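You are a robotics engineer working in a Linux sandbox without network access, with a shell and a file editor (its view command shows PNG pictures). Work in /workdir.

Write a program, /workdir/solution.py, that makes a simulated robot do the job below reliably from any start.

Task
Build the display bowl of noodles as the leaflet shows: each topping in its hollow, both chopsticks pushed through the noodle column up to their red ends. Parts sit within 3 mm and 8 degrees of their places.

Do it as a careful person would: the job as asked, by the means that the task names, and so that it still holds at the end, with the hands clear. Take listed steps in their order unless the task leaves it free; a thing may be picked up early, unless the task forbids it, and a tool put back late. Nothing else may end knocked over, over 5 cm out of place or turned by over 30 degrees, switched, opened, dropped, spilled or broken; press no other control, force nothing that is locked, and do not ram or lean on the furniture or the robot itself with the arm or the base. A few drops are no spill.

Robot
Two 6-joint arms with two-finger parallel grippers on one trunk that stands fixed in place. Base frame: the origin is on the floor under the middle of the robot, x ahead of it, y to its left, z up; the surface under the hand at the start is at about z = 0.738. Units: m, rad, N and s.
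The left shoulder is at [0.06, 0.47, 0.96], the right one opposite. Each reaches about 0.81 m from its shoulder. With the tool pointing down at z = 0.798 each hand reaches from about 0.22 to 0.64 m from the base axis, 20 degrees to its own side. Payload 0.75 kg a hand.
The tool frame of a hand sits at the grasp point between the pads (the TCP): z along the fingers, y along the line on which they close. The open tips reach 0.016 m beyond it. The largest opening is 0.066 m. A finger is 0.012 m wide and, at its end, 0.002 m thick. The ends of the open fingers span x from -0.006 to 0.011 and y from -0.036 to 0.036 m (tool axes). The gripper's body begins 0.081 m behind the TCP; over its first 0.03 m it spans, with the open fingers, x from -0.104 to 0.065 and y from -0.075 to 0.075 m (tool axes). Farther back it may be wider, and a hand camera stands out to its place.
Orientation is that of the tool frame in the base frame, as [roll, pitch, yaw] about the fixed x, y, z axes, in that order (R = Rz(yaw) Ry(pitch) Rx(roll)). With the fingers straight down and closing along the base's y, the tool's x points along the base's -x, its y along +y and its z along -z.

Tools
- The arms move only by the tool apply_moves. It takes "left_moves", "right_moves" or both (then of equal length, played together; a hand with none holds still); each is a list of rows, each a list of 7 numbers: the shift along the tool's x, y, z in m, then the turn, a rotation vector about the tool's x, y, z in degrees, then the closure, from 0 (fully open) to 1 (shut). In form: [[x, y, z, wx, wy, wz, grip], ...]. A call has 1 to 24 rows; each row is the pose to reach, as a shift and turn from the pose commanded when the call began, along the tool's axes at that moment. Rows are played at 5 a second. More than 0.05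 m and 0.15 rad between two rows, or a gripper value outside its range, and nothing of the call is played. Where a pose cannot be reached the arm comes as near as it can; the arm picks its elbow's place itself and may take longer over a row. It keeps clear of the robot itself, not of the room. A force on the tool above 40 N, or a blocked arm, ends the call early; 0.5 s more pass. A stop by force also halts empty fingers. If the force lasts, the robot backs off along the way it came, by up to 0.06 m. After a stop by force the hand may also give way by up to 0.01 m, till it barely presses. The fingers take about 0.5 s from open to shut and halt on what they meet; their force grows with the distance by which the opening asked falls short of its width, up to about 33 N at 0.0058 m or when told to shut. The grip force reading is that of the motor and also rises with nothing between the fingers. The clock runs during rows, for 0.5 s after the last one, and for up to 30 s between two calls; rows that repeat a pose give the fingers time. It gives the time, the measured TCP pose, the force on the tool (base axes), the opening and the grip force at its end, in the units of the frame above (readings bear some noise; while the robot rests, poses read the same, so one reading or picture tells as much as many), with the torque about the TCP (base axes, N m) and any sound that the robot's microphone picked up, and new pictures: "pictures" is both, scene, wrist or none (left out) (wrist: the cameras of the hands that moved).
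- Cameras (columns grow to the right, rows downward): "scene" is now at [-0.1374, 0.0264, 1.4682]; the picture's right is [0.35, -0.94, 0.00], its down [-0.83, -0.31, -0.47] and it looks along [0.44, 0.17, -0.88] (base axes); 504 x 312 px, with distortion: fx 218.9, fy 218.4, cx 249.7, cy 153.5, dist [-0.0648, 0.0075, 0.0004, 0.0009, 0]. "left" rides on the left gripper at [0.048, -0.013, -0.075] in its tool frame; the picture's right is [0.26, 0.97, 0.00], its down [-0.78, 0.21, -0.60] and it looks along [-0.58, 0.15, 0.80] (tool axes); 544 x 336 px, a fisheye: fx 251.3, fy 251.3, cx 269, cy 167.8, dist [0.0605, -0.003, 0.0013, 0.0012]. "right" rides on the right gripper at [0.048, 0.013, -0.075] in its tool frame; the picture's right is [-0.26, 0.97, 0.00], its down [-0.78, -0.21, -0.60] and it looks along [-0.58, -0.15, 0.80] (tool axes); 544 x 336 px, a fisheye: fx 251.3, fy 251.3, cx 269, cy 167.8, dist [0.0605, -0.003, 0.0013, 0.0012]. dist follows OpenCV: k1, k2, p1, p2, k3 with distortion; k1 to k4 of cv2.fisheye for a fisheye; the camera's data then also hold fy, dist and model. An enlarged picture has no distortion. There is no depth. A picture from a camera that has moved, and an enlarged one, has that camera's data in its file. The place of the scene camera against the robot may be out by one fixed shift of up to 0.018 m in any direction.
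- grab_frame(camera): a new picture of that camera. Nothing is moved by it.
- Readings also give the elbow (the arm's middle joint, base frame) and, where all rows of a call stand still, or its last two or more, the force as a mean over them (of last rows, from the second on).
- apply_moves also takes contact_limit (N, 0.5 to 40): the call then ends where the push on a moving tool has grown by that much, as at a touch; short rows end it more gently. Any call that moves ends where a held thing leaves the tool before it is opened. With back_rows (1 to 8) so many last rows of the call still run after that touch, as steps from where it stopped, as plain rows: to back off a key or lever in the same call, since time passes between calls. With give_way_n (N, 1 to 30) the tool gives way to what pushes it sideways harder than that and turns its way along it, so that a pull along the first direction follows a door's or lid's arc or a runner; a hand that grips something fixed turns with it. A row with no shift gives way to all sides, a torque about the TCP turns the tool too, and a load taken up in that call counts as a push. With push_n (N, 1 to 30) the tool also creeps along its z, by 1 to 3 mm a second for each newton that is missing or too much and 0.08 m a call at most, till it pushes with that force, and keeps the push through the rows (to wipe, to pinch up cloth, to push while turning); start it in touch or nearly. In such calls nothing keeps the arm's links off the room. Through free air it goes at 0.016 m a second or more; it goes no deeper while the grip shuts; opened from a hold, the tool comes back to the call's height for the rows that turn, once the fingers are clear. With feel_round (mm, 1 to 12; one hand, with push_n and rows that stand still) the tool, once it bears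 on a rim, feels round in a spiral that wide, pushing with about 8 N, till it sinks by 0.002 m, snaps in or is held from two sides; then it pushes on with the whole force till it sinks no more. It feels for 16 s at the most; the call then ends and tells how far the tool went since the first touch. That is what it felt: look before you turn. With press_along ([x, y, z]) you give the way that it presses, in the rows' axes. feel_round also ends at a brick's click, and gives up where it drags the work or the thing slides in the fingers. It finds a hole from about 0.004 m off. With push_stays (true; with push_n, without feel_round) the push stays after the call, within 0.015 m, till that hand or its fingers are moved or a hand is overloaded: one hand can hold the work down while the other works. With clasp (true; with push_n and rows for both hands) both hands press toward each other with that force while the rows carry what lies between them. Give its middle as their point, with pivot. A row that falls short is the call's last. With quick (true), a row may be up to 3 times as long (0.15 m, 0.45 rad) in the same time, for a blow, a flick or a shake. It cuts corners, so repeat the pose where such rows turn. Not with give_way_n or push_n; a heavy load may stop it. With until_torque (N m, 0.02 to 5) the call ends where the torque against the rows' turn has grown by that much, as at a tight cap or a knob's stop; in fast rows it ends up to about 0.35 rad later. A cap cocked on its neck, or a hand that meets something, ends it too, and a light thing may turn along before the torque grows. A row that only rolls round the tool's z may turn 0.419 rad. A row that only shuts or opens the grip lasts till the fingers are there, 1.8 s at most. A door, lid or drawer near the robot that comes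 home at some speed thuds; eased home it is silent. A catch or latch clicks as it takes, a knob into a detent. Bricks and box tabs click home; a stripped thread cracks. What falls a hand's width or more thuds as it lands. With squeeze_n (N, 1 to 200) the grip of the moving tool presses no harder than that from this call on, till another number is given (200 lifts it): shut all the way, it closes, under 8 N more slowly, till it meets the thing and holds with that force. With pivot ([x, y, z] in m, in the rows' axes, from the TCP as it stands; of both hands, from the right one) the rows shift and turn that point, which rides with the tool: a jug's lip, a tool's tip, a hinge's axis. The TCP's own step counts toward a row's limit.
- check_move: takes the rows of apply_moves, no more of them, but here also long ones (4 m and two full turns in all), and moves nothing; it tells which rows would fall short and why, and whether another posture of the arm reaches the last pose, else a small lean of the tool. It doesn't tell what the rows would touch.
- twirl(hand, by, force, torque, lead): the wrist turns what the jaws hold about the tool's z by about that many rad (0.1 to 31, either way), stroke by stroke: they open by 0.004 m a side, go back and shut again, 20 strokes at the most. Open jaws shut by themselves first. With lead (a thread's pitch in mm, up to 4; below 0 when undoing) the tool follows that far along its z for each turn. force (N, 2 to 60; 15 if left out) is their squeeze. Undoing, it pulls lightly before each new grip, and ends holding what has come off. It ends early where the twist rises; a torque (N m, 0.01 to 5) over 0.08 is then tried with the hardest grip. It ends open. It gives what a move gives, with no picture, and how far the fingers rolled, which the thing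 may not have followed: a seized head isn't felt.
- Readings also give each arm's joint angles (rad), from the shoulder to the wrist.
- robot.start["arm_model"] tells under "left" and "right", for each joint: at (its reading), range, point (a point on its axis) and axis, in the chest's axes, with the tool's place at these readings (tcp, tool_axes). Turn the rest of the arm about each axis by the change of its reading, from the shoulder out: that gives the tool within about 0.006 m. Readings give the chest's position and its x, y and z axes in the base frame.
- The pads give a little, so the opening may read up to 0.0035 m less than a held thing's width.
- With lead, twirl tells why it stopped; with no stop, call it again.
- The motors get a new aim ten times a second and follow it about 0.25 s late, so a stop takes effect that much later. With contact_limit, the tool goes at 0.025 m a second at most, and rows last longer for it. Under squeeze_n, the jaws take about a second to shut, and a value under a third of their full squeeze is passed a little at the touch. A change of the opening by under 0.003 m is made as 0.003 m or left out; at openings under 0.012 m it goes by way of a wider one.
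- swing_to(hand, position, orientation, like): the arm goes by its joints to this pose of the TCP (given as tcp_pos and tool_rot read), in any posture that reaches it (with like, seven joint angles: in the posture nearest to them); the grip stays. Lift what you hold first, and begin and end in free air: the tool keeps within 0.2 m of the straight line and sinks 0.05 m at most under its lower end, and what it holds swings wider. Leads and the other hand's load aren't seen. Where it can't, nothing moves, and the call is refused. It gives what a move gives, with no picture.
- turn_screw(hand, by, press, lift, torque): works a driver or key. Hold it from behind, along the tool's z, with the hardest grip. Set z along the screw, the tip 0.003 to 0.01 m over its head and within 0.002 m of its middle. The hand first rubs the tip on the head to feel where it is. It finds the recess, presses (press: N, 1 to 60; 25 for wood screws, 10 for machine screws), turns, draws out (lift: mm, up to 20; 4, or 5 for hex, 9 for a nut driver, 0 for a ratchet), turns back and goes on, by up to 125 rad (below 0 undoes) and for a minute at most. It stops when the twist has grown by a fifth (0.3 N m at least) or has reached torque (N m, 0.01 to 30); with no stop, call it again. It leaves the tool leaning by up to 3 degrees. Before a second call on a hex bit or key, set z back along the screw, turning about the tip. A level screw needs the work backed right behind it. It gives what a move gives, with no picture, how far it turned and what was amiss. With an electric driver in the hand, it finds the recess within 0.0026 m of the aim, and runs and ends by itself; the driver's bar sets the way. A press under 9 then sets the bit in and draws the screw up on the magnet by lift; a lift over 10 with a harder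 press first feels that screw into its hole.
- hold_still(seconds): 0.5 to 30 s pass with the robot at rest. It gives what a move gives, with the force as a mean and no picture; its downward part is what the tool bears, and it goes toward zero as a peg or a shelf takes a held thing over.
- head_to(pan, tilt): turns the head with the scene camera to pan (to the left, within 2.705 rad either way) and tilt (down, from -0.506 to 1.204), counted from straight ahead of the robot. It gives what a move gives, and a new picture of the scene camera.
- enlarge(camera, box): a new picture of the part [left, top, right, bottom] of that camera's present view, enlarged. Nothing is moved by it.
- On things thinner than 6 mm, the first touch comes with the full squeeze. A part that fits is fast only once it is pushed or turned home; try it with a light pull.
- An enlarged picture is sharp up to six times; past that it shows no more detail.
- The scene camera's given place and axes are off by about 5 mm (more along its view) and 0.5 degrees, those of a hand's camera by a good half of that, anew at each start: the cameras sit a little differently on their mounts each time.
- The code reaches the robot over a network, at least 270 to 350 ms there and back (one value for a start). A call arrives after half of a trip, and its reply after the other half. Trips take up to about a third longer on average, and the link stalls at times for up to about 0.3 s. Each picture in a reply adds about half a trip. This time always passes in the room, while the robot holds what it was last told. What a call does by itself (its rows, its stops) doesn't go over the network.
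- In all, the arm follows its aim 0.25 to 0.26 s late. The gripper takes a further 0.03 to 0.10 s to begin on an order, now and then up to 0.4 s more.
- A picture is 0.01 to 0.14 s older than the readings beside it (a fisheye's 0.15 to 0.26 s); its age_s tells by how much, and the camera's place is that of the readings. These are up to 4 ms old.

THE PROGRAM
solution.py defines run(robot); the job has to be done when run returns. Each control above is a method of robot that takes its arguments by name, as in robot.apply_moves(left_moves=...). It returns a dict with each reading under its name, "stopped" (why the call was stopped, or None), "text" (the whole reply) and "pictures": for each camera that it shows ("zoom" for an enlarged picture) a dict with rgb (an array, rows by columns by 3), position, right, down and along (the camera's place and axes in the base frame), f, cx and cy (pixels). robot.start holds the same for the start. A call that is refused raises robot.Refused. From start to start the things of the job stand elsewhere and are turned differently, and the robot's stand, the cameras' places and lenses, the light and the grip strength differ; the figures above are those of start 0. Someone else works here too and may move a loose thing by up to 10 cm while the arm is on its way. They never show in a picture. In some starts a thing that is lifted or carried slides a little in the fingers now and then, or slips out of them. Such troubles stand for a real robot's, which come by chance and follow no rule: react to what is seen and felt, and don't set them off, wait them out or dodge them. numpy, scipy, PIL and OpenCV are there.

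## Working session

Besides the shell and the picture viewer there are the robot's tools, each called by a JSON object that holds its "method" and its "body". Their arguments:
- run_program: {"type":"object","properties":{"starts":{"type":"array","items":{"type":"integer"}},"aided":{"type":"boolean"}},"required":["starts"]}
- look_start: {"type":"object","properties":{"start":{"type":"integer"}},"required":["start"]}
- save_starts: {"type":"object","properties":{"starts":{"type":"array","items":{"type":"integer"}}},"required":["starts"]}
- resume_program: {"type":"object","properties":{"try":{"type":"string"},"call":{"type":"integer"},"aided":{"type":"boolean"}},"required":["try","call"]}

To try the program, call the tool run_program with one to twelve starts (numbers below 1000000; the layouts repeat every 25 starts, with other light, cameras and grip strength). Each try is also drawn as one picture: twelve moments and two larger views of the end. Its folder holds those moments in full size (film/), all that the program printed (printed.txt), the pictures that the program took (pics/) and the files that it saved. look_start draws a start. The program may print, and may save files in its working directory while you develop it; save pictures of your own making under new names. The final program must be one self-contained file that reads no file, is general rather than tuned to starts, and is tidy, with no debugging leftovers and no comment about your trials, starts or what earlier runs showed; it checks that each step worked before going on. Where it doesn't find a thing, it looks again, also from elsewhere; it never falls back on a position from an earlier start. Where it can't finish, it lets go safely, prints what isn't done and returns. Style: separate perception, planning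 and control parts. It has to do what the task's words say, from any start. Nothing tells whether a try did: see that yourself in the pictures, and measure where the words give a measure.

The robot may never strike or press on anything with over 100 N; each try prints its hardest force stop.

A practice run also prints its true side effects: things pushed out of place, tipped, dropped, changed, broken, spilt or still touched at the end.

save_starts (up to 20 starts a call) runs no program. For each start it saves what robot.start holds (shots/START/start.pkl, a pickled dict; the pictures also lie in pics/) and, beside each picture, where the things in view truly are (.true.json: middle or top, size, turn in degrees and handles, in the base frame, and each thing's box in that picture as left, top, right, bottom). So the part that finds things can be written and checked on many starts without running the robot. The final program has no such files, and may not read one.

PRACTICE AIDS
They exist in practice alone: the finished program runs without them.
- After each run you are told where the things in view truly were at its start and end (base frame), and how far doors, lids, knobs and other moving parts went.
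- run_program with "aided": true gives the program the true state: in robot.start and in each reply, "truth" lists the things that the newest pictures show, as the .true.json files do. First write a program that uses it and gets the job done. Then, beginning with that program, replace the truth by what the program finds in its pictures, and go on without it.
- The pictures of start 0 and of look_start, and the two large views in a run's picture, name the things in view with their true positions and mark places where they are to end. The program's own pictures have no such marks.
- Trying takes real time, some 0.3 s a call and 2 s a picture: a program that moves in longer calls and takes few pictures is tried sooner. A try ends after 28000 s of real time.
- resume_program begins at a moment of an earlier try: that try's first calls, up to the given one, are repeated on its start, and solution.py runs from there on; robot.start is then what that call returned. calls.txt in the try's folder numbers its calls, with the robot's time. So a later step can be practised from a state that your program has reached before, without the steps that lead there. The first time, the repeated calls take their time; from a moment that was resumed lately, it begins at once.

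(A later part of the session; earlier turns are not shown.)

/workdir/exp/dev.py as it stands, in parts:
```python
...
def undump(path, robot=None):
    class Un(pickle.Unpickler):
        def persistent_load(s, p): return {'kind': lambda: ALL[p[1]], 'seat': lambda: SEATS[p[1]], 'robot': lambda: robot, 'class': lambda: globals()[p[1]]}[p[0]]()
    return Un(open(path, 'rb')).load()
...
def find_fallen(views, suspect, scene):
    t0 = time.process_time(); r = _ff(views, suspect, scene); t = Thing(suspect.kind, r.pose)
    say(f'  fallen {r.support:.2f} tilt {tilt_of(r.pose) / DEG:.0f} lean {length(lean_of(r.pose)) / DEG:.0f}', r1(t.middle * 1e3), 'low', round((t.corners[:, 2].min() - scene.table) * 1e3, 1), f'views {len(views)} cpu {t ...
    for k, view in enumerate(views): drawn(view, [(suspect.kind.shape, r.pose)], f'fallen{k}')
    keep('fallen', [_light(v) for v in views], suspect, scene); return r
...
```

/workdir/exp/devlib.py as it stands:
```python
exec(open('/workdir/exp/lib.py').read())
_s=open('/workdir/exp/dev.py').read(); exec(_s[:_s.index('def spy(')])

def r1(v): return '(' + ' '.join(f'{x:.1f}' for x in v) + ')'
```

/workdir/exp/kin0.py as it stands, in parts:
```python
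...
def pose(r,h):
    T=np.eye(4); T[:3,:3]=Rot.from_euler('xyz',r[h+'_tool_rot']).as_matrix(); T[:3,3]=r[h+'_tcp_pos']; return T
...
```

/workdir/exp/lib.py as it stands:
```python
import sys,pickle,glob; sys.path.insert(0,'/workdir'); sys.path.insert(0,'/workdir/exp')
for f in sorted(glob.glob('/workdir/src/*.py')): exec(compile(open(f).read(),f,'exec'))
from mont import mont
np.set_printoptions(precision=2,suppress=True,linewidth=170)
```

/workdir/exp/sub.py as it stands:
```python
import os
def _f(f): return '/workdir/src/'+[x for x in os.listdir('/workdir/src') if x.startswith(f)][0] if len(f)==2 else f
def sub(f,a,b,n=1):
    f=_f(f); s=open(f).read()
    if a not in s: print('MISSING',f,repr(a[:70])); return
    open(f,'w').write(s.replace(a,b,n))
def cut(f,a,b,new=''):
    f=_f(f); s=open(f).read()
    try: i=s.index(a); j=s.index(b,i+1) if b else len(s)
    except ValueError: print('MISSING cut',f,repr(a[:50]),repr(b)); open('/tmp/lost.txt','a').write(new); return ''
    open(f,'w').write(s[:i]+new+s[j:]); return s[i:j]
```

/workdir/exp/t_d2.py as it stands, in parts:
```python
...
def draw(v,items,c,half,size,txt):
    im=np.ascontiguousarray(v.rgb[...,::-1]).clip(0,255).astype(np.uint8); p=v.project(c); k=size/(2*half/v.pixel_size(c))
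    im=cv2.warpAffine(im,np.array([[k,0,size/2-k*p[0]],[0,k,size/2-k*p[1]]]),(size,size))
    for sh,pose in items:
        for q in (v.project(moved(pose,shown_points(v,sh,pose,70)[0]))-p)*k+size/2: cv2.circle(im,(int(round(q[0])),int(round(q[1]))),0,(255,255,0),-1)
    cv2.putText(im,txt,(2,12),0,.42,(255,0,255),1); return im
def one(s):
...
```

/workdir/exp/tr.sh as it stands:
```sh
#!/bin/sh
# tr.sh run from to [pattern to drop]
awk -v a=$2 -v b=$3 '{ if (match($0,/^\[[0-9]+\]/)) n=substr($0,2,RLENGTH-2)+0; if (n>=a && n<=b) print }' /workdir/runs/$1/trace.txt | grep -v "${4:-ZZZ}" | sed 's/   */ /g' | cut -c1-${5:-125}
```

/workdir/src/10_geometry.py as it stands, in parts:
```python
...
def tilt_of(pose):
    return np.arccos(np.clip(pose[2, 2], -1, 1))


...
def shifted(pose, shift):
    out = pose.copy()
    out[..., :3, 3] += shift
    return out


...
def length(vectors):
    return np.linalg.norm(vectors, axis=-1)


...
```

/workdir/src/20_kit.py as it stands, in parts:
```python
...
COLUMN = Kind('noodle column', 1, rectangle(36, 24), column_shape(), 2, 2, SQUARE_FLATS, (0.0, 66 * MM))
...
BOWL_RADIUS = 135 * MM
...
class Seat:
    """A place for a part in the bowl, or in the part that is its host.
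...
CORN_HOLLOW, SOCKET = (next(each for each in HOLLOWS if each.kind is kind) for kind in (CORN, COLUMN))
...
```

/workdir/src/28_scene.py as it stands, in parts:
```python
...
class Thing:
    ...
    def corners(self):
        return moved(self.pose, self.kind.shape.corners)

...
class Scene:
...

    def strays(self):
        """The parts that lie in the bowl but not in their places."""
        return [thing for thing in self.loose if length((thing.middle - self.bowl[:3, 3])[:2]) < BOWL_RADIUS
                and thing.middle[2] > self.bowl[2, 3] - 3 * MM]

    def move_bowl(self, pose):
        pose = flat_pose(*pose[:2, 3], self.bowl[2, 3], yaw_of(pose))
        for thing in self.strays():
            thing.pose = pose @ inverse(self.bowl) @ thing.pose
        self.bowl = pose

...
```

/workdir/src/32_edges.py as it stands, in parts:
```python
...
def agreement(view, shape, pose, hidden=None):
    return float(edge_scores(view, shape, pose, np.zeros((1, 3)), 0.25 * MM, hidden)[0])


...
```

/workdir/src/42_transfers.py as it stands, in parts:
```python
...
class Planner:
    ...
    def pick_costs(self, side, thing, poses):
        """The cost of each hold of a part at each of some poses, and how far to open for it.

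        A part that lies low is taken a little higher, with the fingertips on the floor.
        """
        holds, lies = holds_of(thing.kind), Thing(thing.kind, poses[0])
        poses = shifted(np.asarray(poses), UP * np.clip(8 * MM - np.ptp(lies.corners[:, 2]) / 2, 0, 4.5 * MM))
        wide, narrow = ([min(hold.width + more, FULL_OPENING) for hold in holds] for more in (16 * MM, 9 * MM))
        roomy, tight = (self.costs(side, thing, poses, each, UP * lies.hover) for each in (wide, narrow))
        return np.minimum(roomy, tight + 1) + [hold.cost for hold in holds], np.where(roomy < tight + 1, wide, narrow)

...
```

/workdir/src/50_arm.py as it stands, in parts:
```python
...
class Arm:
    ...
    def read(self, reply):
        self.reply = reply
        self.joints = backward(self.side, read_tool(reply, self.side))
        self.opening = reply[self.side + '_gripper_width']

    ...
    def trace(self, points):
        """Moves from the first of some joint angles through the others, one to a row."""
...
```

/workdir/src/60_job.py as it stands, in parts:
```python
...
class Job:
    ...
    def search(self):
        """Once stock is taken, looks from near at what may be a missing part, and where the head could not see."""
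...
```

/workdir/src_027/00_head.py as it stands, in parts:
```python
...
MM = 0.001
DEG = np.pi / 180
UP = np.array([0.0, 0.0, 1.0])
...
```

View /tmp/m.png

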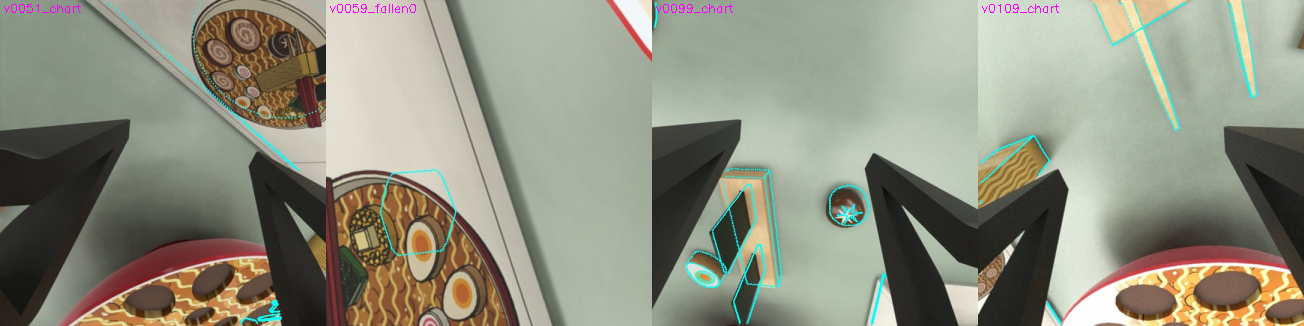

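```bash
cd /workdir
free -m | head -2; cat /sys/fs/cgroup/memory.events 2>/dev/null; dmesg 2>/dev/null | tail -3; sed -n '/def smooth/,/^def /p' src/30_view.py | head -50; sed -n '/^class Fit/,$p' src/32_edges.py; grep -h "^real" runs/029_*/trace.txt | sed 's/.*cpu/cpu/' | tr '\n' ' '
```

```text
               total        used        free      shared  buff/cache   available
Mem:            3984         352        3078          13         796        3631
    def smooth(self, sigma):
        if sigma not in self._smooth:
            image = self.rgb.astype(np.float32)
            self._smooth[sigma] = cv2.GaussianBlur(image, (0, 0), sigma) if sigma else image
        return self._smooth[sigma]

    def edge_field(self, sigma):
        """For each pixel, the doubled angle across an edge as a vector that is long where it is clear."""
        if sigma not in self._edges:
            light = np.log(np.maximum(self.smooth(round(0.7 * sigma, 1)), 0) + 20)
            x, y = (cv2.Sobel(light, -1, *way) * sigma / 4 for way in ((1, 0), (0, 1)))
            terms = [each @ np.ones(3, np.float32) for each in (x * x - y * y, 2 * x * y, x * x + y * y)]
            terms = cv2.GaussianBlur(np.dstack(terms), (0, 0), 0.6 * sigma)
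            self._edges[sigma] = terms[..., :2] / (terms[..., 2:] + 0.06 ** 2)
        return self._edges[sigma]

    def colours(self, pixels, sigma=0, rough=False):
        """The colours at a two-dimensional array of pixels."""
        pixels = pixels.astype(np.float32)
        return cv2.remap(self.smooth(sigma), pixels[..., 0], pixels[..., 1],
                         cv2.INTER_LINEAR if rough else cv2.INTER_CUBIC, borderMode=cv2.BORDER_REPLICATE)


def told_pose(picture):
class Fit:
    """A pose, how well the picture bears it out, and its covariance."""
    pose: np.ndarray
    support: float
    spread: np.ndarray = None

    def unless(self, rival):
        """This fit, unless a rival is clearly better."""
        return rival if rival.support > self.support + 0.05 else self


def shown_points(view, shape, pose, count=220, hidden=None):
    """Points on the lines of a shape that a view shows, with the lines' directions."""
    eye = moved(inverse(pose), view.eye)
    lines = shape.lines(eye)
    sizes = length(lines[:, 1] - lines[:, 0])
    ends = np.cumsum(sizes)
    for crowd in (3, 30):
        run = (np.arange(count * crowd) + 0.5) * ends[-1] / (count * crowd)
        line = np.searchsorted(ends, run)
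        along = unit(lines[line, 1] - lines[line, 0])
        points = lines[line, 1] - along * (ends[line] - run)[:, None]
        placed = moved(pose, points)
        keep = view.framed(view.project(placed), 4) & ~view.blocked(placed)
        for solid in shape.solids:
            keep &= ~solid.hides(eye, points, -0.3 * MM)
        if hidden is not None:
            keep &= ~hidden(view, placed)
        if keep.sum() >= count:
            break
    chosen = np.flatnonzero(keep)[::max(1, keep.sum() // count)]
    return points[chosen], along[chosen]


def across_lines(view, pose, points, along):
    """The pixels of points on lines, and the directions across those lines."""
    pixels = view.project(moved(pose, points))
    way = unit(view.project(moved(pose, points + 0.1 * MM * along)) - pixels)
    return pixels, np.c_[-way[:, 1], way[:, 0]]


def edge_peaks(view, pixels, across, reach):
    """The offsets and the strengths, from 0 to 1, of the edges across each pixel."""
    stride = max(1.0, reach / 12)
    steps = np.arange(-np.ceil(reach / stride) - 2, np.ceil(reach / stride) + 3) * stride
    sideways = np.c_[across[:, 1], -across[:, 0]]
    line = pixels[:, None] + across[:, None] * steps[:, None]
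    sigma = round(0.8 * stride, 1)
    colours = np.mean([view.colours(line + sideways[:, None] * s * stride, sigma) for s in (-3, -1.5, 0, 1.5, 3)], 0)
    slope = length(colours[:, 2:] - colours[:, :-2])
    before, middle, after = slope[:, :-2], slope[:, 1:-1], slope[:, 2:]
    peak = (middle > before) & (middle >= after)
    offsets = steps[2:-2] + stride * peak * 0.5 * (after - before) / np.maximum(2 * middle - before - after, 1e-6)
    faint = 4.0 + 2.5 * np.percentile(slope, 30)
    rival = 0.35 * middle.max(1, keepdims=True)
    return offsets, peak * middle ** 2 / (middle ** 2 + faint ** 2 + rival ** 2)


def fit_edges(views, shape, pose, leeway, reach=1.5 * MM, hidden=None, pivot=np.eye(4)):
    """Moves a shape onto the edges near it.

    The leeway is how far it may move, along and about the axes of a pivot in its own frame.
    """
    def stepped(step):
        return pivot @ step_pose(step) @ inverse(pivot)

    prior, nudges = pose, [stepped(step) for step in np.eye(6) * 1e-5]
    stiffness = np.diag(1 / np.square(leeway))
    for stage in (1.0, 0.5, 0.25, 0.0):
        sights = []
        for view in views:
            points, along = shown_points(view, shape, pose, hidden=hidden)
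            if len(points) < 12:
                continue
            size = view.pixel_size(moved(pose, points.mean(0)))
            width = max(stage * reach / size, 4.0)
            pixels, across = across_lines(view, pose, points, along)
            sights.append((view, points, pixels, across, width, *edge_peaks(view, pixels, across, width)))
        if not sights:
            return Fit(pose, 0.0, np.diag(np.square(leeway)))
        for narrow in (0.6, 0.45, 0.35, 0.3, 0.25):
            normal, pull = stiffness.copy(), -stiffness @ step_between(prior @ pivot, pose @ pivot)
            for view, points, pixels, across, width, offsets, strengths in sights:
                now, *nudged = (((view.project(moved(p, points)) - pixels) * across).sum(1)
                                for p in [pose] + [pose @ nudge for nudge in nudges])
                slopes = (np.array(nudged) - now).T / 1e-5
                miss = offsets - now[:, None]
                likely = strengths * np.exp(-0.5 * (miss / (narrow * width)) ** 2)
                share = likely / (likely.sum(1, keepdims=True) + 0.25)
                trust = 0.1 / (narrow * width) ** 2
                normal += trust * (slopes.T * share.sum(1)) @ slopes
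                pull += trust * slopes.T @ (share * miss).sum(1)
            pose = pose @ stepped(np.linalg.solve(normal, pull))
    support = np.mean([agreement(view, shape, pose, hidden) for view, *_ in sights])
    return Fit(rigid(pose), support, np.linalg.inv(normal))


def edge_scores(view, shape, pose, shifts, blur, hidden=None):
    """How well, up to 1, a shape's lines run along the edges of a view at each of many shifts.

    Lines that run in a rare direction count for more.
    """
    points, along = shown_points(view, shape, pose, 110 if shape.radius < 50 * MM else 220, hidden)
    if len(points) < 12:
        return np.zeros(len(shifts))
    _, (x, y) = np.moveaxis(across_lines(view, pose, points, along), -1, 1)
    sigma = 1.4 ** max(0, round(np.log(blur / view.pixel_size(pose[:3, 3])) / np.log(1.4)))
    pixels = view.project(moved(pose, points) + shifts[:, None]).astype(np.float32)
    edges = cv2.remap(view.edge_field(sigma), pixels, None, cv2.INTER_LINEAR)
    weight = ((np.outer(x, x) + np.outer(y, y)) ** 16).sum(1) ** -0.6
    return (edges[..., 0] @ (weight * (x * x - y * y)) + edges[..., 1] @ (weight * 2 * x * y)) / weight.sum()


def agreement(view, shape, pose, hidden=None):
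    return float(edge_scores(view, shape, pose, np.zeros((1, 3)), 0.25 * MM, hidden)[0])


def shift_grid(reach, step, axes):
    """Shifts within a reach along some axes."""
    run = np.arange(-round(reach / step), round(reach / step) + 1) * step
    grid = np.array(list(itertools.product(run, repeat=len(axes))))
    return grid[length(grid) <= reach * 1.01] @ np.asarray(axes)


def across_sight(view, point):
    """Two axes across the line of sight to a point."""
    first = unit(np.cross(point - view.eye, view.pose[:3, 1]))
    return np.array([first, unit(np.cross(point - view.eye, first))])


def search_edges(views, shape, poses, shifts, blur, leeway, hidden=None, keep=3, pivot=np.eye(4)):
    """Tries poses at many shifts, fits the most promising ones and gives the best fit."""
    scores = np.array([sum(edge_scores(view, shape, pose, shifts, blur, hidden) for view in views) for pose in poses])
    fits = []
    for index in np.argsort(-scores.max(1))[:keep]:
        start = shifted(poses[index], shifts[scores[index].argmax()])
        fits.append(fit_edges(views, shape, start, leeway, 3 * blur, hidden, pivot))
    return max(fits, key=lambda fit: fit.support)
cpu 521 cpu 454 cpu 281 cpu 475 cpu 194 cpu 697 cpu 248 cpu 360 cpu 231 cpu 387 cpu 2172 
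```

```bash
cd /workdir && tail -8 runs/029_start25/calls.txt | tr '\n' ';'; ls -l --time-style=full-iso runs/029_start25/{trace.txt,calls.txt,printed.txt,film.png,snap*} | cut -c24-60,77-; ls -l --time-style=full-iso runs/029_start25/pics | tail -6| cut -c24-60,77-; ls runs/029_start25 | grep -v "^v0\|^d0"; grep -n "def pixel_size" -A3 src/30_view.py; cat > /tmp/q.py <<'E'
exec(open('exp/devlib.py').read()); import resource
for n in (59,105,141):
    views,s,sc=undump(f'runs/029_start25/d{n:04d}_fallen.pkl'); find_fallen(views,s,sc)
    print(resource.getrusage(0).ru_maxrss//1024,[(len(v._smooth),len(v._edges),max(v._smooth,default=0)) for v in views])
E
OMP_NUM_THREADS=1 python3 /tmp/q.py
```

```text
142 678.5 s apply_moves;143 678.9 s enlarge;144 683.4 s apply_moves;145 683.7 s enlarge;146 688.8 s apply_moves;147 689.1 s enlarge;148 692.2 s apply_moves;149 692.5 s enlarge;t    3148 1970-01-01 00:00:00.00000009_start25/calls.txt
t 1488987 1970-01-01 00:00:00.00000009_start25/film.png
t       0 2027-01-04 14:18:37.87337169_start25/printed.txt
t 3484844 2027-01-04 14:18:52.46264509_start25/snap7.pkl
t    4249 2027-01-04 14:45:16.62543909_start25/trace.txt
t    205 1970-01-01 00:00:00.00000000.json
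t 421405 1970-01-01 00:00:00.00000000.png
t    199 1970-01-01 00:00:00.00000000.json
t 414351 1970-01-01 00:00:00.00000000.png
t    201 1970-01-01 00:00:00.00000000.json
t 419801 1970-01-01 00:00:00.00000000.png
calls.txt
film
film.png
pics
printed.txt
snap7.pkl
solution.py
trace.txt
62:    def pixel_size(self, point):
63-        return length(point - self.eye) / self.focal[0]
64-
65-    def framed(self, pixels, border=2):
224 [(6, 5, 7.4), (6, 5, 7.4), (6, 5, 7.4)]
234 [(7, 6, 7.4), (6, 5, 7.4), (6, 5, 7.4)]
241 [(7, 6, 7.4), (8, 6, 7.4), (7, 6, 7.4)]
```

```bash
cd /workdir && sed -n '/^class Seat/,/^def /p' src/20_kit.py | grep -n "def holds" -A12; cat > exp/t_c6.py <<'E'
import glob,re,numpy as np,collections
for run in ('027','029'):
    D=collections.defaultdict(list)
    for f in glob.glob(f'/workdir/runs/{run}_*/trace.txt'):
        L=open(f).read().splitlines()
        for a,b in zip(L,L[1:]):
            m=re.search(r'seated (\D+) ([\d.]+)',a); n=re.search(r'askew ([\d.]+)',b)
            if m and n: D[m[1]].append((float(m[2]),float(n[1])-float(m[2])))
    print(run,' '.join(f'{k[:5]} n{len(v)} {np.min(np.array(v)[:,0]):.2f}/{np.median(np.array(v)[:,0]):.2f} d{np.median(np.array(v)[:,1]):.2f}/{np.max(np.array(v)[:,1]):.2f};' for k,v in sorted(D.items())))
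E
python3 exp/t_c6.py; cat > /tmp/q.py <<'E'
exec(open('exp/t_d2.py').read().split('def one(')[0])
ims=[]
for f in ('029_start32/d0176','029_start34/d0194'):
    views,seat,home=undump(f'runs/{f}_seated.pkl'); th=Thing(seat.kind,home)
    for v in views: ims.append(draw(v,[(seat.kind.shape,home)],th.middle,.032,380,f[-8:]))
cv2.imwrite('/tmp/m.png',np.hstack(ims))
E
python3 /tmp/q.py
```

```text
38:    def holds(self, pose):
39-        """Whether a part at a pose about its home is all the way in."""
40-        return length(pose[:2, 3]) < (self.play + 1.2) * MM and pose[2, 3] < 1.4 * MM and tilt_of(pose) < self.rocking + 3 * DEG
41-
42-    @property
43-    def outline(self):
44-        return moved(self.mouth, at_height(grown(self.kind.outline, self.play), 0) * MM)[:, :2] / MM
45-
46-
47-def leaning(kind, tilt):
027 bambo n51 0.64/0.77 d0.00/0.09; butte n12 0.81/0.90 d-0.01/0.02; egg h n23 0.83/0.87 d0.00/0.01; fish  n24 0.91/0.94 d0.00/0.01; mushr n11 0.83/0.85 d0.00/0.03; noodl n11 0.57/0.71 d0.00/0.01; pork  n36 0.83/0.86 d0.00/0.02; seawe n22 0.72/0.79 d0.00/0.06; sprin n11 0.79/0.84 d0.00/0.03; sweet n11 0.77/0.89 d0.00/0.00;
029 bambo n19 0.52/0.71 d0.01/0.09; butte n7 0.66/0.87 d0.02/0.06; egg h n14 0.84/0.86 d0.01/0.01; fish  n15 0.62/0.94 d0.00/0.08; mushr n7 0.83/0.86 d0.00/0.02; noodl n2 0.72/0.74 d0.01/0.01; pork  n21 0.84/0.86 d0.00/0.01; seawe n4 0.79/0.92 d-0.01/0.01; sprin n7 0.82/0.84 d0.00/0.00; sweet n7 0.80/0.87 d0.00/0.04;
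```

View /tmp/m.png

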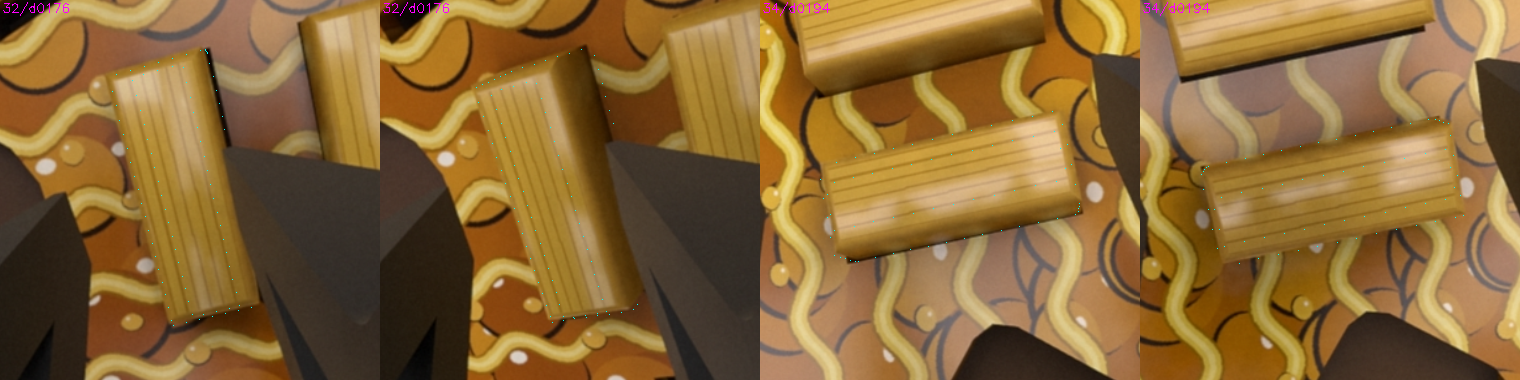

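```bash
cd /workdir && python3 - <<'E'
exec(open('exp/sub.py').read())
sub('20',"return length(pose[:2, 3]) < (self.play + 1.2) * MM and pose[2, 3] < 1.4 * MM and tilt_of(pose) < self.rocking + 3 * DEG","return length(pose[:2, 3]) < (self.play + 2) * MM and pose[2, 3] < 1.4 * MM")
sub('42',"""        poses = shifted(np.asarray(poses), UP * np.clip(8 * MM - np.ptp(lies.corners[:, 2]) / 2, 0, 4.5 * MM))
""","""        floor = self.scene.bowl[2, 3] if self.scene.in_bowls_rim(lies) else self.scene.table
        poses = shifted(np.asarray(poses), UP * np.clip(8 * MM - np.ptp(np.maximum(lies.corners[:, 2], floor)) / 2, 0, 4.5 * MM))
""".replace('in_bowls_rim','over_noodles'))
cut('28','    def strays','    def move_bowl','''    def over_noodles(self, thing):
        offset = thing.middle - self.bowl[:3, 3]
        return length(offset[:2]) < BOWL_RADIUS and offset[2] > -4 * MM

    def strays(self):
        """The parts that lie in the bowl but not in their places."""
        return [thing for thing in self.loose if self.over_noodles(thing)]

''')
E
for s in 27 31; do n=$(grep -m1 "MOVE butter.*\[15\]" runs/029_start$s/trace.txt | sed 's/\[\([0-9]*\)\].*/\1/'); exp/tr.sh 029_start$s $n 9999 "bowl\|fingers\|held 0\|enter\|let go" 100| head -24; echo; done; grep -A1 "seated bamboo" runs/029_start31/trace.txt | head
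```

```text
[546] seated sweetcorn 0.84 (0.4 0.1 0.1 -0.1 0.1 0.1)
[546] askew 0.85 (0.4 -0.0 0.1 -0.4 0.3 0.1)
[546] MOVE butter cube right (666.7 -135.6) [15] t=1257.2
[549] standing butter cube 0.86 (-2.2 -0.7 0.5 -0.1 0.2 105.2)
[559] picked butter cube w 14.8 cost 6.1 pitch -40 bank 0 15
[560] DROPPED row 8 (520.0 -104.9 873.7)
Looking again: injected: the held thing left the tool.
[574] missing ['butter cube'] 1082
[574] suspect butter cube 0.65 (556.7 -180.9 757.3)
[574] EXAMINE butter cube (556.7 -180.9 757.3)
[583] fallen 0.89 tilt 0 lean 0 (562.8 -183.4 758.4) low 1.1 views 3 cpu 31
Looking again: the butter cube cannot be taken as it lies.
[595] missing [] 1079
Looking again: the butter cube cannot be taken as it lies.
[605] missing [] 1083
Looking again: the butter cube cannot be taken as it lies.
[615] missing [] 1082
[615] DRAG left [344.85 65.07] -82.6
Looking again: the butter cube cannot be taken as it lies.
[639] missing [] 1034
[639] DRAG left [351.38 150.21] -85.0
Looking again: the butter cube cannot be taken as it lies.
[660] missing [] 1026
[660] DRAG left [349.53 202.59] -78.7

[720] seated mushroom 0.83 (-0.0 0.4 0.5 0.1 0.0 0.3)
[720] askew 0.81 (0.0 0.5 0.6 0.6 -0.2 0.3)
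[720] MOVE butter cube right (341.5 -207.2) [15] t=1721.2
[725] standing butter cube 0.83 (0.9 0.9 0.5 -0.2 -0.1 94.9)
[730] picked butter cube w 14.8 cost 0.0 pitch -0 bank 0 15
[731] DROPPED row 5 (385.6 -122.1 873.8)
Looking again: injected: the held thing left the tool.
[744] missing ['butter cube'] 1916
[744] suspect butter cube 0.82 (457.3 371.8 749.8)
[744] EXAMINE butter cube (457.3 371.8 749.8)
[753] fallen 0.00 tilt 163 lean 17 (426.9 378.1 758.5) low 6.4 views 3 cpu 27
[753] suspect butter cube 0.71 (593.0 367.6 749.8)
[753] EXAMINE butter cube (593.0 367.6 749.8)
[760] fallen 0.53 tilt 86 lean 4 (625.9 363.6 750.2) low -0.0 views 3 cpu 31
[760] suspect butter cube 0.69 (616.7 299.4 749.8)
[760] EXAMINE butter cube (616.7 299.4 749.8)
[769] fallen 0.74 tilt 87 lean 3 (639.8 325.5 749.4) low -0.9 views 3 cpu 32
Looking again: the butter cube cannot be taken as it lies.
[781] missing [] 1909
Looking again: the butter cube cannot be taken as it lies.
[791] missing [] 1905
Looking again: the butter cube cannot be taken as it lies.
[801] missing [] 1899
Looking again: the butter cube cannot be taken as it lies.

[353]   seated bamboo shoot 0.77 (0.2 0.0 -0.2 -0.0 -0.0 -0.2)
[353]   askew 0.76 (0.5 0.3 -0.6 1.2 -1.2 0.2)
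--
[376]   seated bamboo shoot 0.68 (0.6 0.3 -0.2 0.0 0.0 0.0)
[376]   askew 0.69 (0.6 -0.0 -0.5 -1.6 0.1 -0.0)
```

```bash
cd /workdir && exp/tr.sh 029_start36 60 470 "bowl\|fingers\|held 0\|enter\|let go\|missing" 100| head -64; python3 - <<'E'
import cv2,numpy as np
a=cv2.imread('/workdir/runs/029_start31/v0744_chart.jpg'); h,w=a.shape[:2]; a=a[int(h*.2):int(h*.85)]; a=cv2.resize(a,(1500,int(a.shape[0]*1500/w)),interpolation=cv2.INTER_AREA)
b=np.hstack([cv2.resize(cv2.imread('/workdir/runs/029_start'+f+'.jpg'),(250,250),interpolation=cv2.INTER_AREA) for f in ('31/v0769_fallen0','31/v0769_fallen1','31/v0769_fallen2','27/v0583_fallen0','27/v0583_fallen1','27/v0583_fallen2')])
cv2.imwrite('/tmp/m.png',np.vstack([a,b]))
E
```

```text
[71] DRAG right [330.77 24.73] -75.6
[86] MOVE seaweed sheet left (527.4 244.9) [12] t=205.7
[89] standing seaweed sheet 0.87 (-1.5 -1.2 -0.5 -0.0 0.1 0.5)
[95] picked seaweed sheet w 2.9 cost 0.2 pitch 10 bank 0 12
[96] DROPPED row 2 (520.2 193.5 831.5)
Looking again: injected: the held thing left the tool.
[110] EXAMINE seaweed sheet (521.5 243.9 780.1)
[118] fallen 0.93 tilt 0 lean 0 (522.8 243.1 778.1) low 2.0 views 3 cpu 26
[118] MOVE seaweed sheet left (524.9 325.1) [12] t=259.8
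[122] standing seaweed sheet 0.86 (-0.5 2.6 0.2 0.0 0.0 0.4)
[126] picked seaweed sheet w 2.9 cost 0.2 pitch 10 bank 0 12
[140] seated seaweed sheet 0.92 (-0.8 0.5 -0.5 0.5 0.1 0.1)
[140] askew 0.92 (-0.9 0.6 -0.6 0.6 0.2 0.1)
[140] MOVE seaweed sheet left (522.8 242.9) [13] t=326.9
[143] standing seaweed sheet 0.96 (-0.1 -1.2 2.1 -0.4 -0.0 0.4)
[146] picked seaweed sheet w 2.9 cost 0.0 pitch -0 bank 0 13
[147] DROPPED row 5 (507.2 197.8 849.0)
Looking again: injected: the held thing left the tool.
[161] EXAMINE seaweed sheet (467.9 122.3 780.1)
[170] fallen 0.97 tilt 90 lean 0 (491.1 116.6 762.2) low -1.0 views 3 cpu 29
[170] MOVE seaweed sheet left (483.5 83.5) [13] t=382.5
[173] standing seaweed sheet 0.98 (1.2 0.7 2.2 0.3 -0.1 -0.0)
[180] picked seaweed sheet w 2.9 cost 8.4 pitch 40 bank 0 13
[193] seated seaweed sheet 0.79 (-0.7 -0.0 -0.5 -0.5 1.3 -0.1)
[193] askew 0.80 (0.9 0.0 -0.6 -0.4 -0.5 -0.1)
[197] seated seaweed sheet 0.92 (0.2 -1.0 -0.0 -1.7 -0.2 0.2)
[197] seated seaweed sheet 0.95 (0.8 -0.5 -0.0 0.0 -1.0 0.1)
[197] MOVE noodle column right (323.8 -192.3) [14] t=461.8
[200] standing noodle column 0.76 (-0.3 -0.9 -0.7 -0.1 -0.1 -0.1)
[204] picked noodle column w 21.3 cost 0.0 pitch -0 bank 0 14
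[205] DROPPED row 4 (327.7 -177.1 930.2)
Looking again: injected: the held thing left the tool.
[219] suspect noodle column 0.93 (266.1 -244.1 760.1)
[219] EXAMINE noodle column (266.1 -244.1 760.1)
[227] fallen 0.73 tilt 91 lean 1 (266.8 -239.1 753.1) low -1.8 views 3 cpu 82
[230] seated seaweed sheet 0.92 (0.2 -1.0 -0.0 -1.7 -0.2 0.2)
[230] seated seaweed sheet 0.95 (0.8 -0.5 -0.0 -0.0 -1.0 0.1)
[230] MOVE noodle column right (314.7 -194.4) [14] t=554.5
[233] standing noodle column 0.89 (-0.8 1.2 3.1 0.2 0.2 -0.0)
[240] picked noodle column w 35.6 cost 9.9 pitch 90 bank 0 None
[240] put down (388.7 -526.3 753.7) tilt 90
[249] MOVE noodle column right (389.7 -527.0) [14] t=591.3
[252] standing noodle column 0.87 (0.2 0.9 0.5 -0.5 -0.7 -0.1)
[258] picked noodle column w 35.6 cost 4.9 pitch 50 bank 0 14
[270] edge (-0.5 -0.3 1.7)
[282] seated noodle column 0.77 (0.6 0.1 -0.4 -0.2 -0.2 -0.1)
[282] askew 0.77 (0.6 0.1 -0.5 -0.2 -0.2 -0.1)
[282] MOVE chopstick right (563.5 -253.7) [16] t=650.0
[285] standing chopstick 0.84 (1.0 -0.0 -0.4 0.1 -0.0 -0.1)
[292] picked chopstick w 7.0 cost 3.7 pitch -30 bank 0 16
[296] column (335.4 20.2) (0.5 -0.2 1.0 -4.9 0.4 0.5) [-8.5, -6.7, 1.4]
[296] HOLE depth -8.2 off (-7.2 -4.3) angles (5.1 -1.1 -0.5) lag (1.5 0.1 -1.7 0.3 -0.2 0.2)
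[301] column (335.1 20.2) (0.7 -0.1 1.0 -4.7 0.3 0.1) [11.1, 8.0, -1.9]
[301] HOLE depth 6.0 off (-9.8 -1.1) angles (4.6 -0.5 -0.1) lag (-1.0 -0.5 0.7 0.1 -0.0 0.2)
[304] column (335.1 20.2) (0.5 -0.2 0.8 0.0 -2.4 0.7) [-9.2, -8.1, -0.1]
[304] HOLE depth 16.4 off (0.7 -0.2) angles (-0.3 0.2 -1.0) lag (1.5 -0.7 -0.0 -0.1 0.1 -0.2)
[307] column (335.5 20.2) (0.5 -0.2 1.3 0.3 -4.0 -0.3) [-9.9, -7.5, -1.8]
[307] HOLE depth 25.1 off (0.0 -1.2) angles (-0.5 0.5 0.3) lag (2.4 -0.4 -0.1 0.0 0.1 -0.0)
[310] column (334.8 20.1) (0.4 -0.2 1.4 -0.0 -4.0 -0.3) [-9.1, -10.8, -2.5]
[310] HOLE depth 33.6 off (0.2 -0.5) angles (-0.1 0.1 0.3) lag (4.0 0.0 -1.1 -0.2 -0.0 0.0)
[313] column (334.9 20.1) (-0.0 -0.6 1.2 -0.2 -3.6 -0.5) [-9.1, -9.6, -0.2]
[313] HOLE depth 44.3 off (-0.5 -0.4) angles (-0.1 -0.3 0.7) lag (2.2 -0.6 -0.7 -0.2 0.1 0.2)
[316] column (334.9 20.1) (-0.1 -0.5 1.2 -0.1 -3.6 -0.6) [-8.5, -9.3, 0.0]
[316] HOLE depth 54.1 off (0.3 -0.4) angles (-0.1 -0.4 0.4) lag (2.4 -0.3 -0.2 -0.2 0.1 -0.2)
```

View /tmp/m.png

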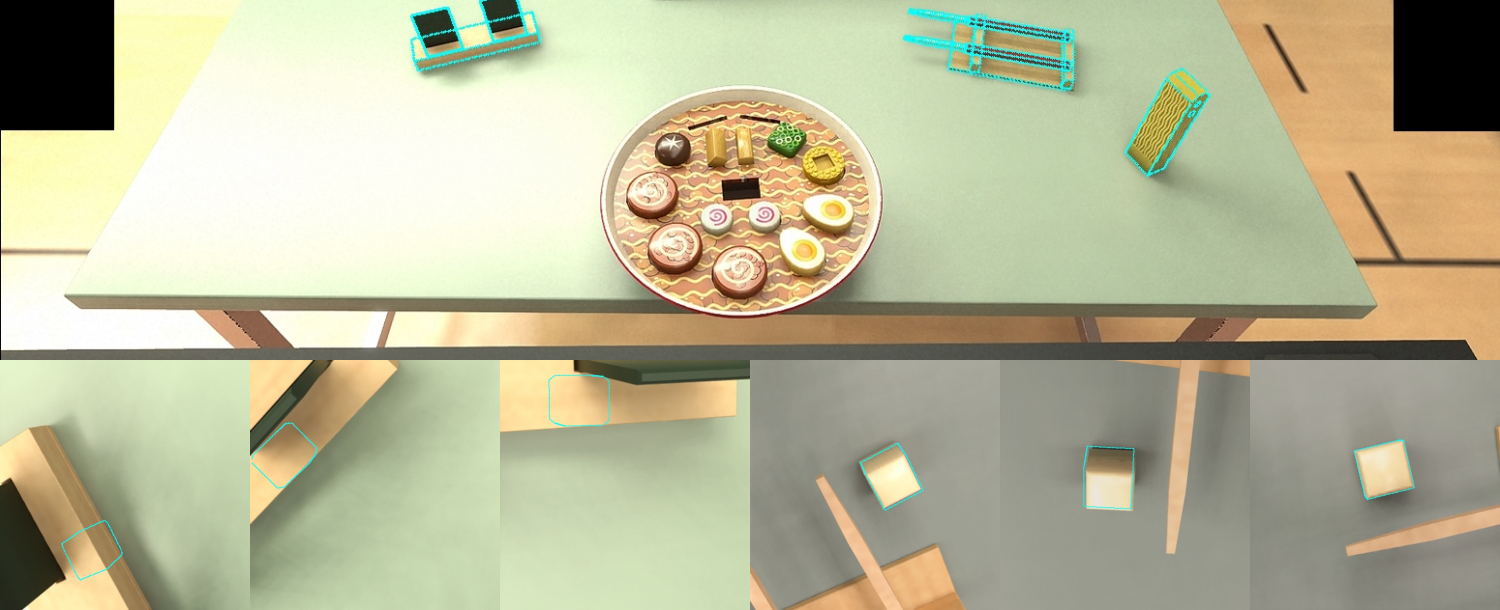

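```bash
cd /workdir
sed -n '/^class TableMap/,/^class Finder/p' src/36_table.py;  exp/tr.sh 029_start36 317 470 "bowl\|fingers\|held 0\|enter\|missing\|HOLE" 90| head -30; exp/tr.sh 029_start26 0 999 "bowl\|fingers\|held 0\|enter\|missing\|HOLE\|] *column\|standing\|let go\|seated\|askew\|Look\|MOVE" 90| head -40
```

```text
class TableMap:
    """A view laid flat on the table, a millimetre to the pixel, and where it shows bare table."""
    CORNER = np.array([0.16, -0.72])
    SIZE = (700, 1440)

    def __init__(self, view, height, surely_table, solids=(), from_near=False):
        self.view, self.height, self.from_near = view, height, from_near
        self.points = self.place(np.stack(np.meshgrid(*map(np.arange, self.SIZE)), -1))
        coarse = self.points[::4, ::4]
        pixels = view.project(self.points)
        self.picture = view.colours(pixels, 0.6, True)
        self.valid = (view.framed(pixels) & (self.picture.max(-1) > 2)
                      & (cv2.resize(view.blocked(coarse, 4 * MM).astype(np.float32), self.SIZE) == 0))
        light = np.log(cv2.GaussianBlur(self.picture, (0, 0), 1.0) + 20)
        slope = np.sqrt(sum((cv2.Sobel(light, -1, *way) ** 2).sum(-1) for way in ((1, 0), (0, 1)))) / 8
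        tint = light - light.mean(-1, keepdims=True)
        sample = self.valid & (inside_by(surely_table, self.points) > 0) & ~self.shadow(solids, 5)
        if sample.sum() < 3000:
            raise Trouble('the table is not in view')
        plain = self.valid & (slope < 0.012 + 3 * np.median(slope[sample]))
        plain &= light[..., 1] > np.median(light[sample & plain, 1]) - 0.45
        plain &= length(tint - np.median(tint[sample & plain], 0)) < 0.07
        plain = cv2.morphologyEx(plain.astype(np.uint8), cv2.MORPH_OPEN, disc(3))
        self.bare = np.any([np.zeros_like(sample)] + [each for each in regions(plain, 2000)
                                                      if (each & sample).sum() > 1000], 0)
        weight = self.bare[::4, ::4, None].astype(np.float32)
        total = cv2.GaussianBlur(np.dstack([self.picture[::4, ::4] * weight, weight]), (0, 0), 14)
        total += 1e-4 * total.mean((0, 1)) + 1e-12
        self.ground = cv2.resize(total[..., :3] / total[..., 3:], self.SIZE)
        self.tone = tone_of(np.median(self.picture[self.bare], 0)) * [1, 1, 0]

    def place(self, cells):
        flat = self.CORNER + np.asarray(cells) * MM
        return np.concatenate([flat, np.full(flat.shape[:-1] + (1,), self.height)], -1)

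    def cells(self, points):
        """The cells at which the view shows points that lie above the table."""
        eye = self.view.eye
        flat = eye + (points - eye) * ((self.height - eye[2]) / np.minimum(points[..., 2] - eye[2], -MM))[..., None]
        return np.clip(np.round((flat[..., :2] - self.CORNER) / MM), -4000, 4000).astype(np.int32)

    def shadow(self, solids, margin=0):
        """Where the view shows solids."""
        mask = np.zeros(self.valid.shape, np.uint8)
        for solid, pose in solids:
            outline = cv2.convexHull(self.cells(moved(pose, solid.corners)))
            cv2.fillConvexPoly(mask, outline, 1)
            if margin:
                cv2.polylines(mask, [outline], True, 1, 2 * margin)
        return mask > 0

    def shows_gone(self, thing):
        """Whether bare table shows where a thing is thought to be."""
        shadow = self.shadow(thing.solids)
        return self.bare[shadow].sum() > 0.3 * shadow.sum()

    def outline(self, mask):
        """The convex outline of a mask, on the table."""
        corners = cv2.approxPolyDP(cv2.convexHull(cv2.findNonZero(mask.astype(np.uint8))), 2.0, True)
        return self.place(corners[:, 0])[:, :2]


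TONES = {
    FISH: (0.09, 0.0, 0.1), BAMBOO: (0.28, 0.58, 0.08), EGG: (0.1, 0.28, 0.1), PORK: (0.15, 0.15, -0.06),
    CORN: (0.27, 1.4, 0.04), ONION: (-0.33, 0.65, -0.28), MUSHROOM: (0.17, 0.14, -0.52), BUTTER: (0.06, 0.3, 0.26),
    SEAWEED: (0.0, 0.26, -1.1), COLUMN: (0.16, 0.72, 0.05), CHOPSTICK: (1.1, 0.35, -0.5),
    RACK: (0.17, 0.27, 0.07), REST: (0.23, 0.32, 0.05)}
FLAT_AXES = np.eye(3)[:2]
ON_TABLE = np.array([10 * MM, 10 * MM, 1 * MM, 0.3 * DEG, 0.3 * DEG, 20 * DEG])


def tone_likeness(kind, tones):
    wanted = np.array(TONES[kind])
    off = (tones - wanted) / (np.array([0.1, 0.11, 0.22]) + np.array([0.2, 0.35, 0.1]) * length(wanted))
    return np.exp(-0.5 * (off ** 2).sum(-1))


def standing_poses(kind, height, step):
    """The poses in which a kind may stand, at the table's origin, with its rim moved by a step."""
    count = max(2, round(2 * np.pi / kind.looks * kind.radius / step))
    return [flat_pose(0, 0, height + kind.rest, k * 2 * np.pi / kind.looks / count) for k in range(count)]


class Finder:
[319] column (334.9 20.1) (0.5 -0.2 1.4 -0.2 -3.8 -0.2) [-8.0, -9.1, 0.5]
[322] column (334.8 20.1) (0.1 0.4 1.1 0.3 -3.6 -0.4) [-9.4, -10.4, -1.2]
[322] let go (11.3 7.6 84.1) [-9.4, -10.4, -1.2]
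[327] column (334.9 20.1) (0.4 -0.1 1.0 -4.7 0.4 0.5) [6.5, -3.3, 3.1]
[327] threaded 0.49 (2.3 -0.9 -0.9 -0.1 1.6 -0.8)
Looking again: the chopstick is not in up to its red end.
[338] MOVE chopstick right (354.7 3.0) [16] t=763.5
[341] standing chopstick 0.92 (-2.5 -8.3 -1.0 0.1 -0.7 0.4)
[345] picked chopstick w 7.0 cost 4.1 pitch -30 bank 0 16
Looking again: the noodle column does not stand in its socket.
[351] put down (346.5 3.6 894.6) tilt 5
[357] let go (17.9 7.3 84.9) [3.3, 0.4, 7.6]
[371] MOVE chopstick right (346.8 4.2) [16] t=818.9
[374] standing chopstick 0.22 (15.2 -8.9 -2.9 -0.2 1.9 -0.8)
Looking again: the chopstick is not where it was.
[386] suspect chopstick 0.46 (225.1 63.2 746.1)
[386] INSPECT [ 0.49 -0.03 0.74]
[390] suspect chopstick 0.46 (225.1 63.2 746.1)
[390] suspect chopstick 0.37 (345.6 -109.1 746.1)
[390] INSPECT [ 0.4 -0.11 0.74]
[392] suspect chopstick 0.46 (225.1 63.2 746.1)
[392] suspect chopstick 0.54 (307.4 -85.2 746.1)
[392] EXAMINE chopstick (307.4 -85.2 746.1)
[398] fallen 0.19 tilt 0 lean 0 (298.0 -61.3 776.6) low 30.3 views 3 cpu 132
[398] suspect chopstick 0.46 (225.1 63.2 746.1)
[398] suspect chopstick 0.19 (276.7 -60.7 746.1)
[398] INSPECT [0.38 0.15 0.74]
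[402] suspect chopstick 0.46 (225.1 63.2 746.1)
[402] suspect chopstick 0.12 (345.2 89.5 746.1)
[402] INSPECT [ 0.24 -0.08 0.74]
LATE
[55] picked noodle column w 35.5 cost 5.0 pitch -0 bank 0 None
[55] put down (360.0 -225.0 740.4) tilt 0
[74] picked pork slice w 48.5 cost 5.0 pitch -0 bank 0 None
[74] put down (450.0 600.0 740.4) tilt 0
[92] picked butter cube w 14.8 cost 5.0 pitch -0 bank 0 None
[92] put down (465.0 -495.0 740.4) tilt 0
[101] DRAG left [348.11 40.93] -89.5
[117] DRAG right [367.13 27.95] -83.0
[131] DRAG left [356. 38.49] -74.4
[143] DRAG right [352.55 36.34] -82.4
[165] picked seaweed sheet w 3.0 cost 0.2 pitch 10 bank 0 12
[166] DROPPED row 5 (566.2 287.8 885.4)
[179] suspect seaweed sheet 0.52 (617.8 340.0 742.4)
[179] EXAMINE seaweed sheet (617.8 340.0 742.4)
[188] fallen 0.98 tilt 90 lean 0 (618.9 337.2 742.6) low 0.0 views 3 cpu 31
[199] picked seaweed sheet w 3.0 cost 0.2 pitch 10 bank 0 12
[221] picked seaweed sheet w 41.1 cost 35.1 pitch 90 bank 0 None
[221] put down (388.6 287.0 742.4) tilt 90
[237] picked seaweed sheet w 40.7 cost 14.2 pitch 50 bank 0 13
[259] picked noodle column w 21.5 cost 0.4 pitch -10 bank 0 14
[260] DROPPED row 3 (379.7 -172.6 921.1)
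[273] EXAMINE noodle column (355.2 -233.4 806.1)
[282] fallen 0.79 tilt 0 lean 0 (354.4 -232.7 805.9) low -0.1 views 3 cpu 91
[293] picked noodle column w 21.5 cost 0.4 pitch -10 bank 0 14
[312] picked chopstick w 7.0 cost 3.7 pitch -30 bank 0 16
[313] DROPPED row 2 (522.6 -173.5 862.5)
[326] EXAMINE chopstick (526.2 -153.6 762.2)
[335] fallen 0.82 tilt 90 lean 0 (526.7 -153.5 762.4) low 17.8 views 3 cpu 119
[342] picked chopstick w 7.0 cost 3.7 pitch -30 bank 0 16
[375] threaded 0.88 (-0.0 -0.3 -0.4 0.0 1.5 0.2)
[382] picked chopstick w 7.0 cost 6.7 pitch -30 bank -90 17
[383] DROPPED row 5 (467.8 -143.3 918.9)
[396] suspect chopstick 0.36 (528.9 -144.0 744.4)
[396] INSPECT [ 0.5 -0.04 0.74]
[399] suspect chopstick 0.36 (528.9 -144.0 744.4)
[399] suspect chopstick 0.58 (504.4 -116.7 744.4)
[399] EXAMINE chopstick (504.4 -116.7 744.4)
[408] fallen 0.83 tilt 85 lean 9 (509.4 -141.1 763.2) low 5.3 views 3 cpu 115
[416] picked chopstick w 6.7 cost 7.0 pitch -40 bank 90 17
```

```bash
cd /workdir; sed -n '/^def column_shape/,/^$/p' src/20_kit.py; sed -n '/def rocking/,/^$/p;/^def leaning/,/^$/p' src/20_kit.py; grep -h "]   column" runs/02[79]_*/trace.txt | awk '{print $8}' | sort -n | uniq -c | awk '{printf "%s:%s ",$2,$1}'; cat > /tmp/q.py <<'E'
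exec(open('exp/t_d2.py').read().split('def one(')[0])
ims=[]
for n in (296,327):
    v,sc,part=undump(f'runs/029_start36/d{n:04d}_column.pkl'); home=sc.bowl@SOCKET.home; th=Thing(COLUMN,home)
    for p in (home,sc.bowl@sc.seated[SOCKET]): ims.append(draw(v,[(COLUMN.shape,p)],th.middle+UP*.01,.05,380,str(n)+' %.2f'%agreement(v,COLUMN.shape,p)))
cv2.imwrite('/tmp/m.png',np.hstack(ims))
E
python3 /tmp/q.py
```

```text
def column_shape():
    """A block with a plain cap and two holes through it."""
    levels = [at_height(rectangle(36, across), z) for z, across in ((0, 23.2), (123.2, 23.2), (131, 12.1))]
    marks = [(np.c_[np.full(5, 18 * end), loop(rectangle(6.3, 6.3) + [0, z], 0)[0][:, :2]], np.array([end, 0.0, 0.0]))
             for end in (1, -1) for z in HOLE_HEIGHTS]
    marks += [(levels[1][:2] * [1, side, 1], np.array([0.0, side, 0.0])) for side in (1, -1)]
    return Shape([Hull(np.vstack(levels) * MM)], marks, flat=True)

    def rocking(self):
        """How far the part can lean in its place."""
        return 0.6 * DEG if self.kind in TOPPINGS else 2.4 * self.play * MM / self.depth

def leaning(kind, tilt):
    """The pose of a part that is tilted by a rotation vector and still stands on the floor."""
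    return pose_of(-UP * (kind.shape.corners @ turn(tilt)[2]).min(), turn(tilt))

-5.3:1 -4.9:1 -4.8:1 -4.7:2 -4.6:2 -4.5:1 -4.3:1 -4.2:2 -3.7:1 -3.6:1 -3.2:1 -1.7:1 -1.4:1 -1.3:1 -1.2:4 -1.1:2 -1.0:3 -0.9:4 -0.8:7 -0.7:20 -0.6:22 -0.5:14 -0.4:24 -0.3:18 -0.2:37 -0.1:42 -0.0:13 0.0:5 0.1:10 0.2:11 0.3:7 0.5:1 0.7:1 
```

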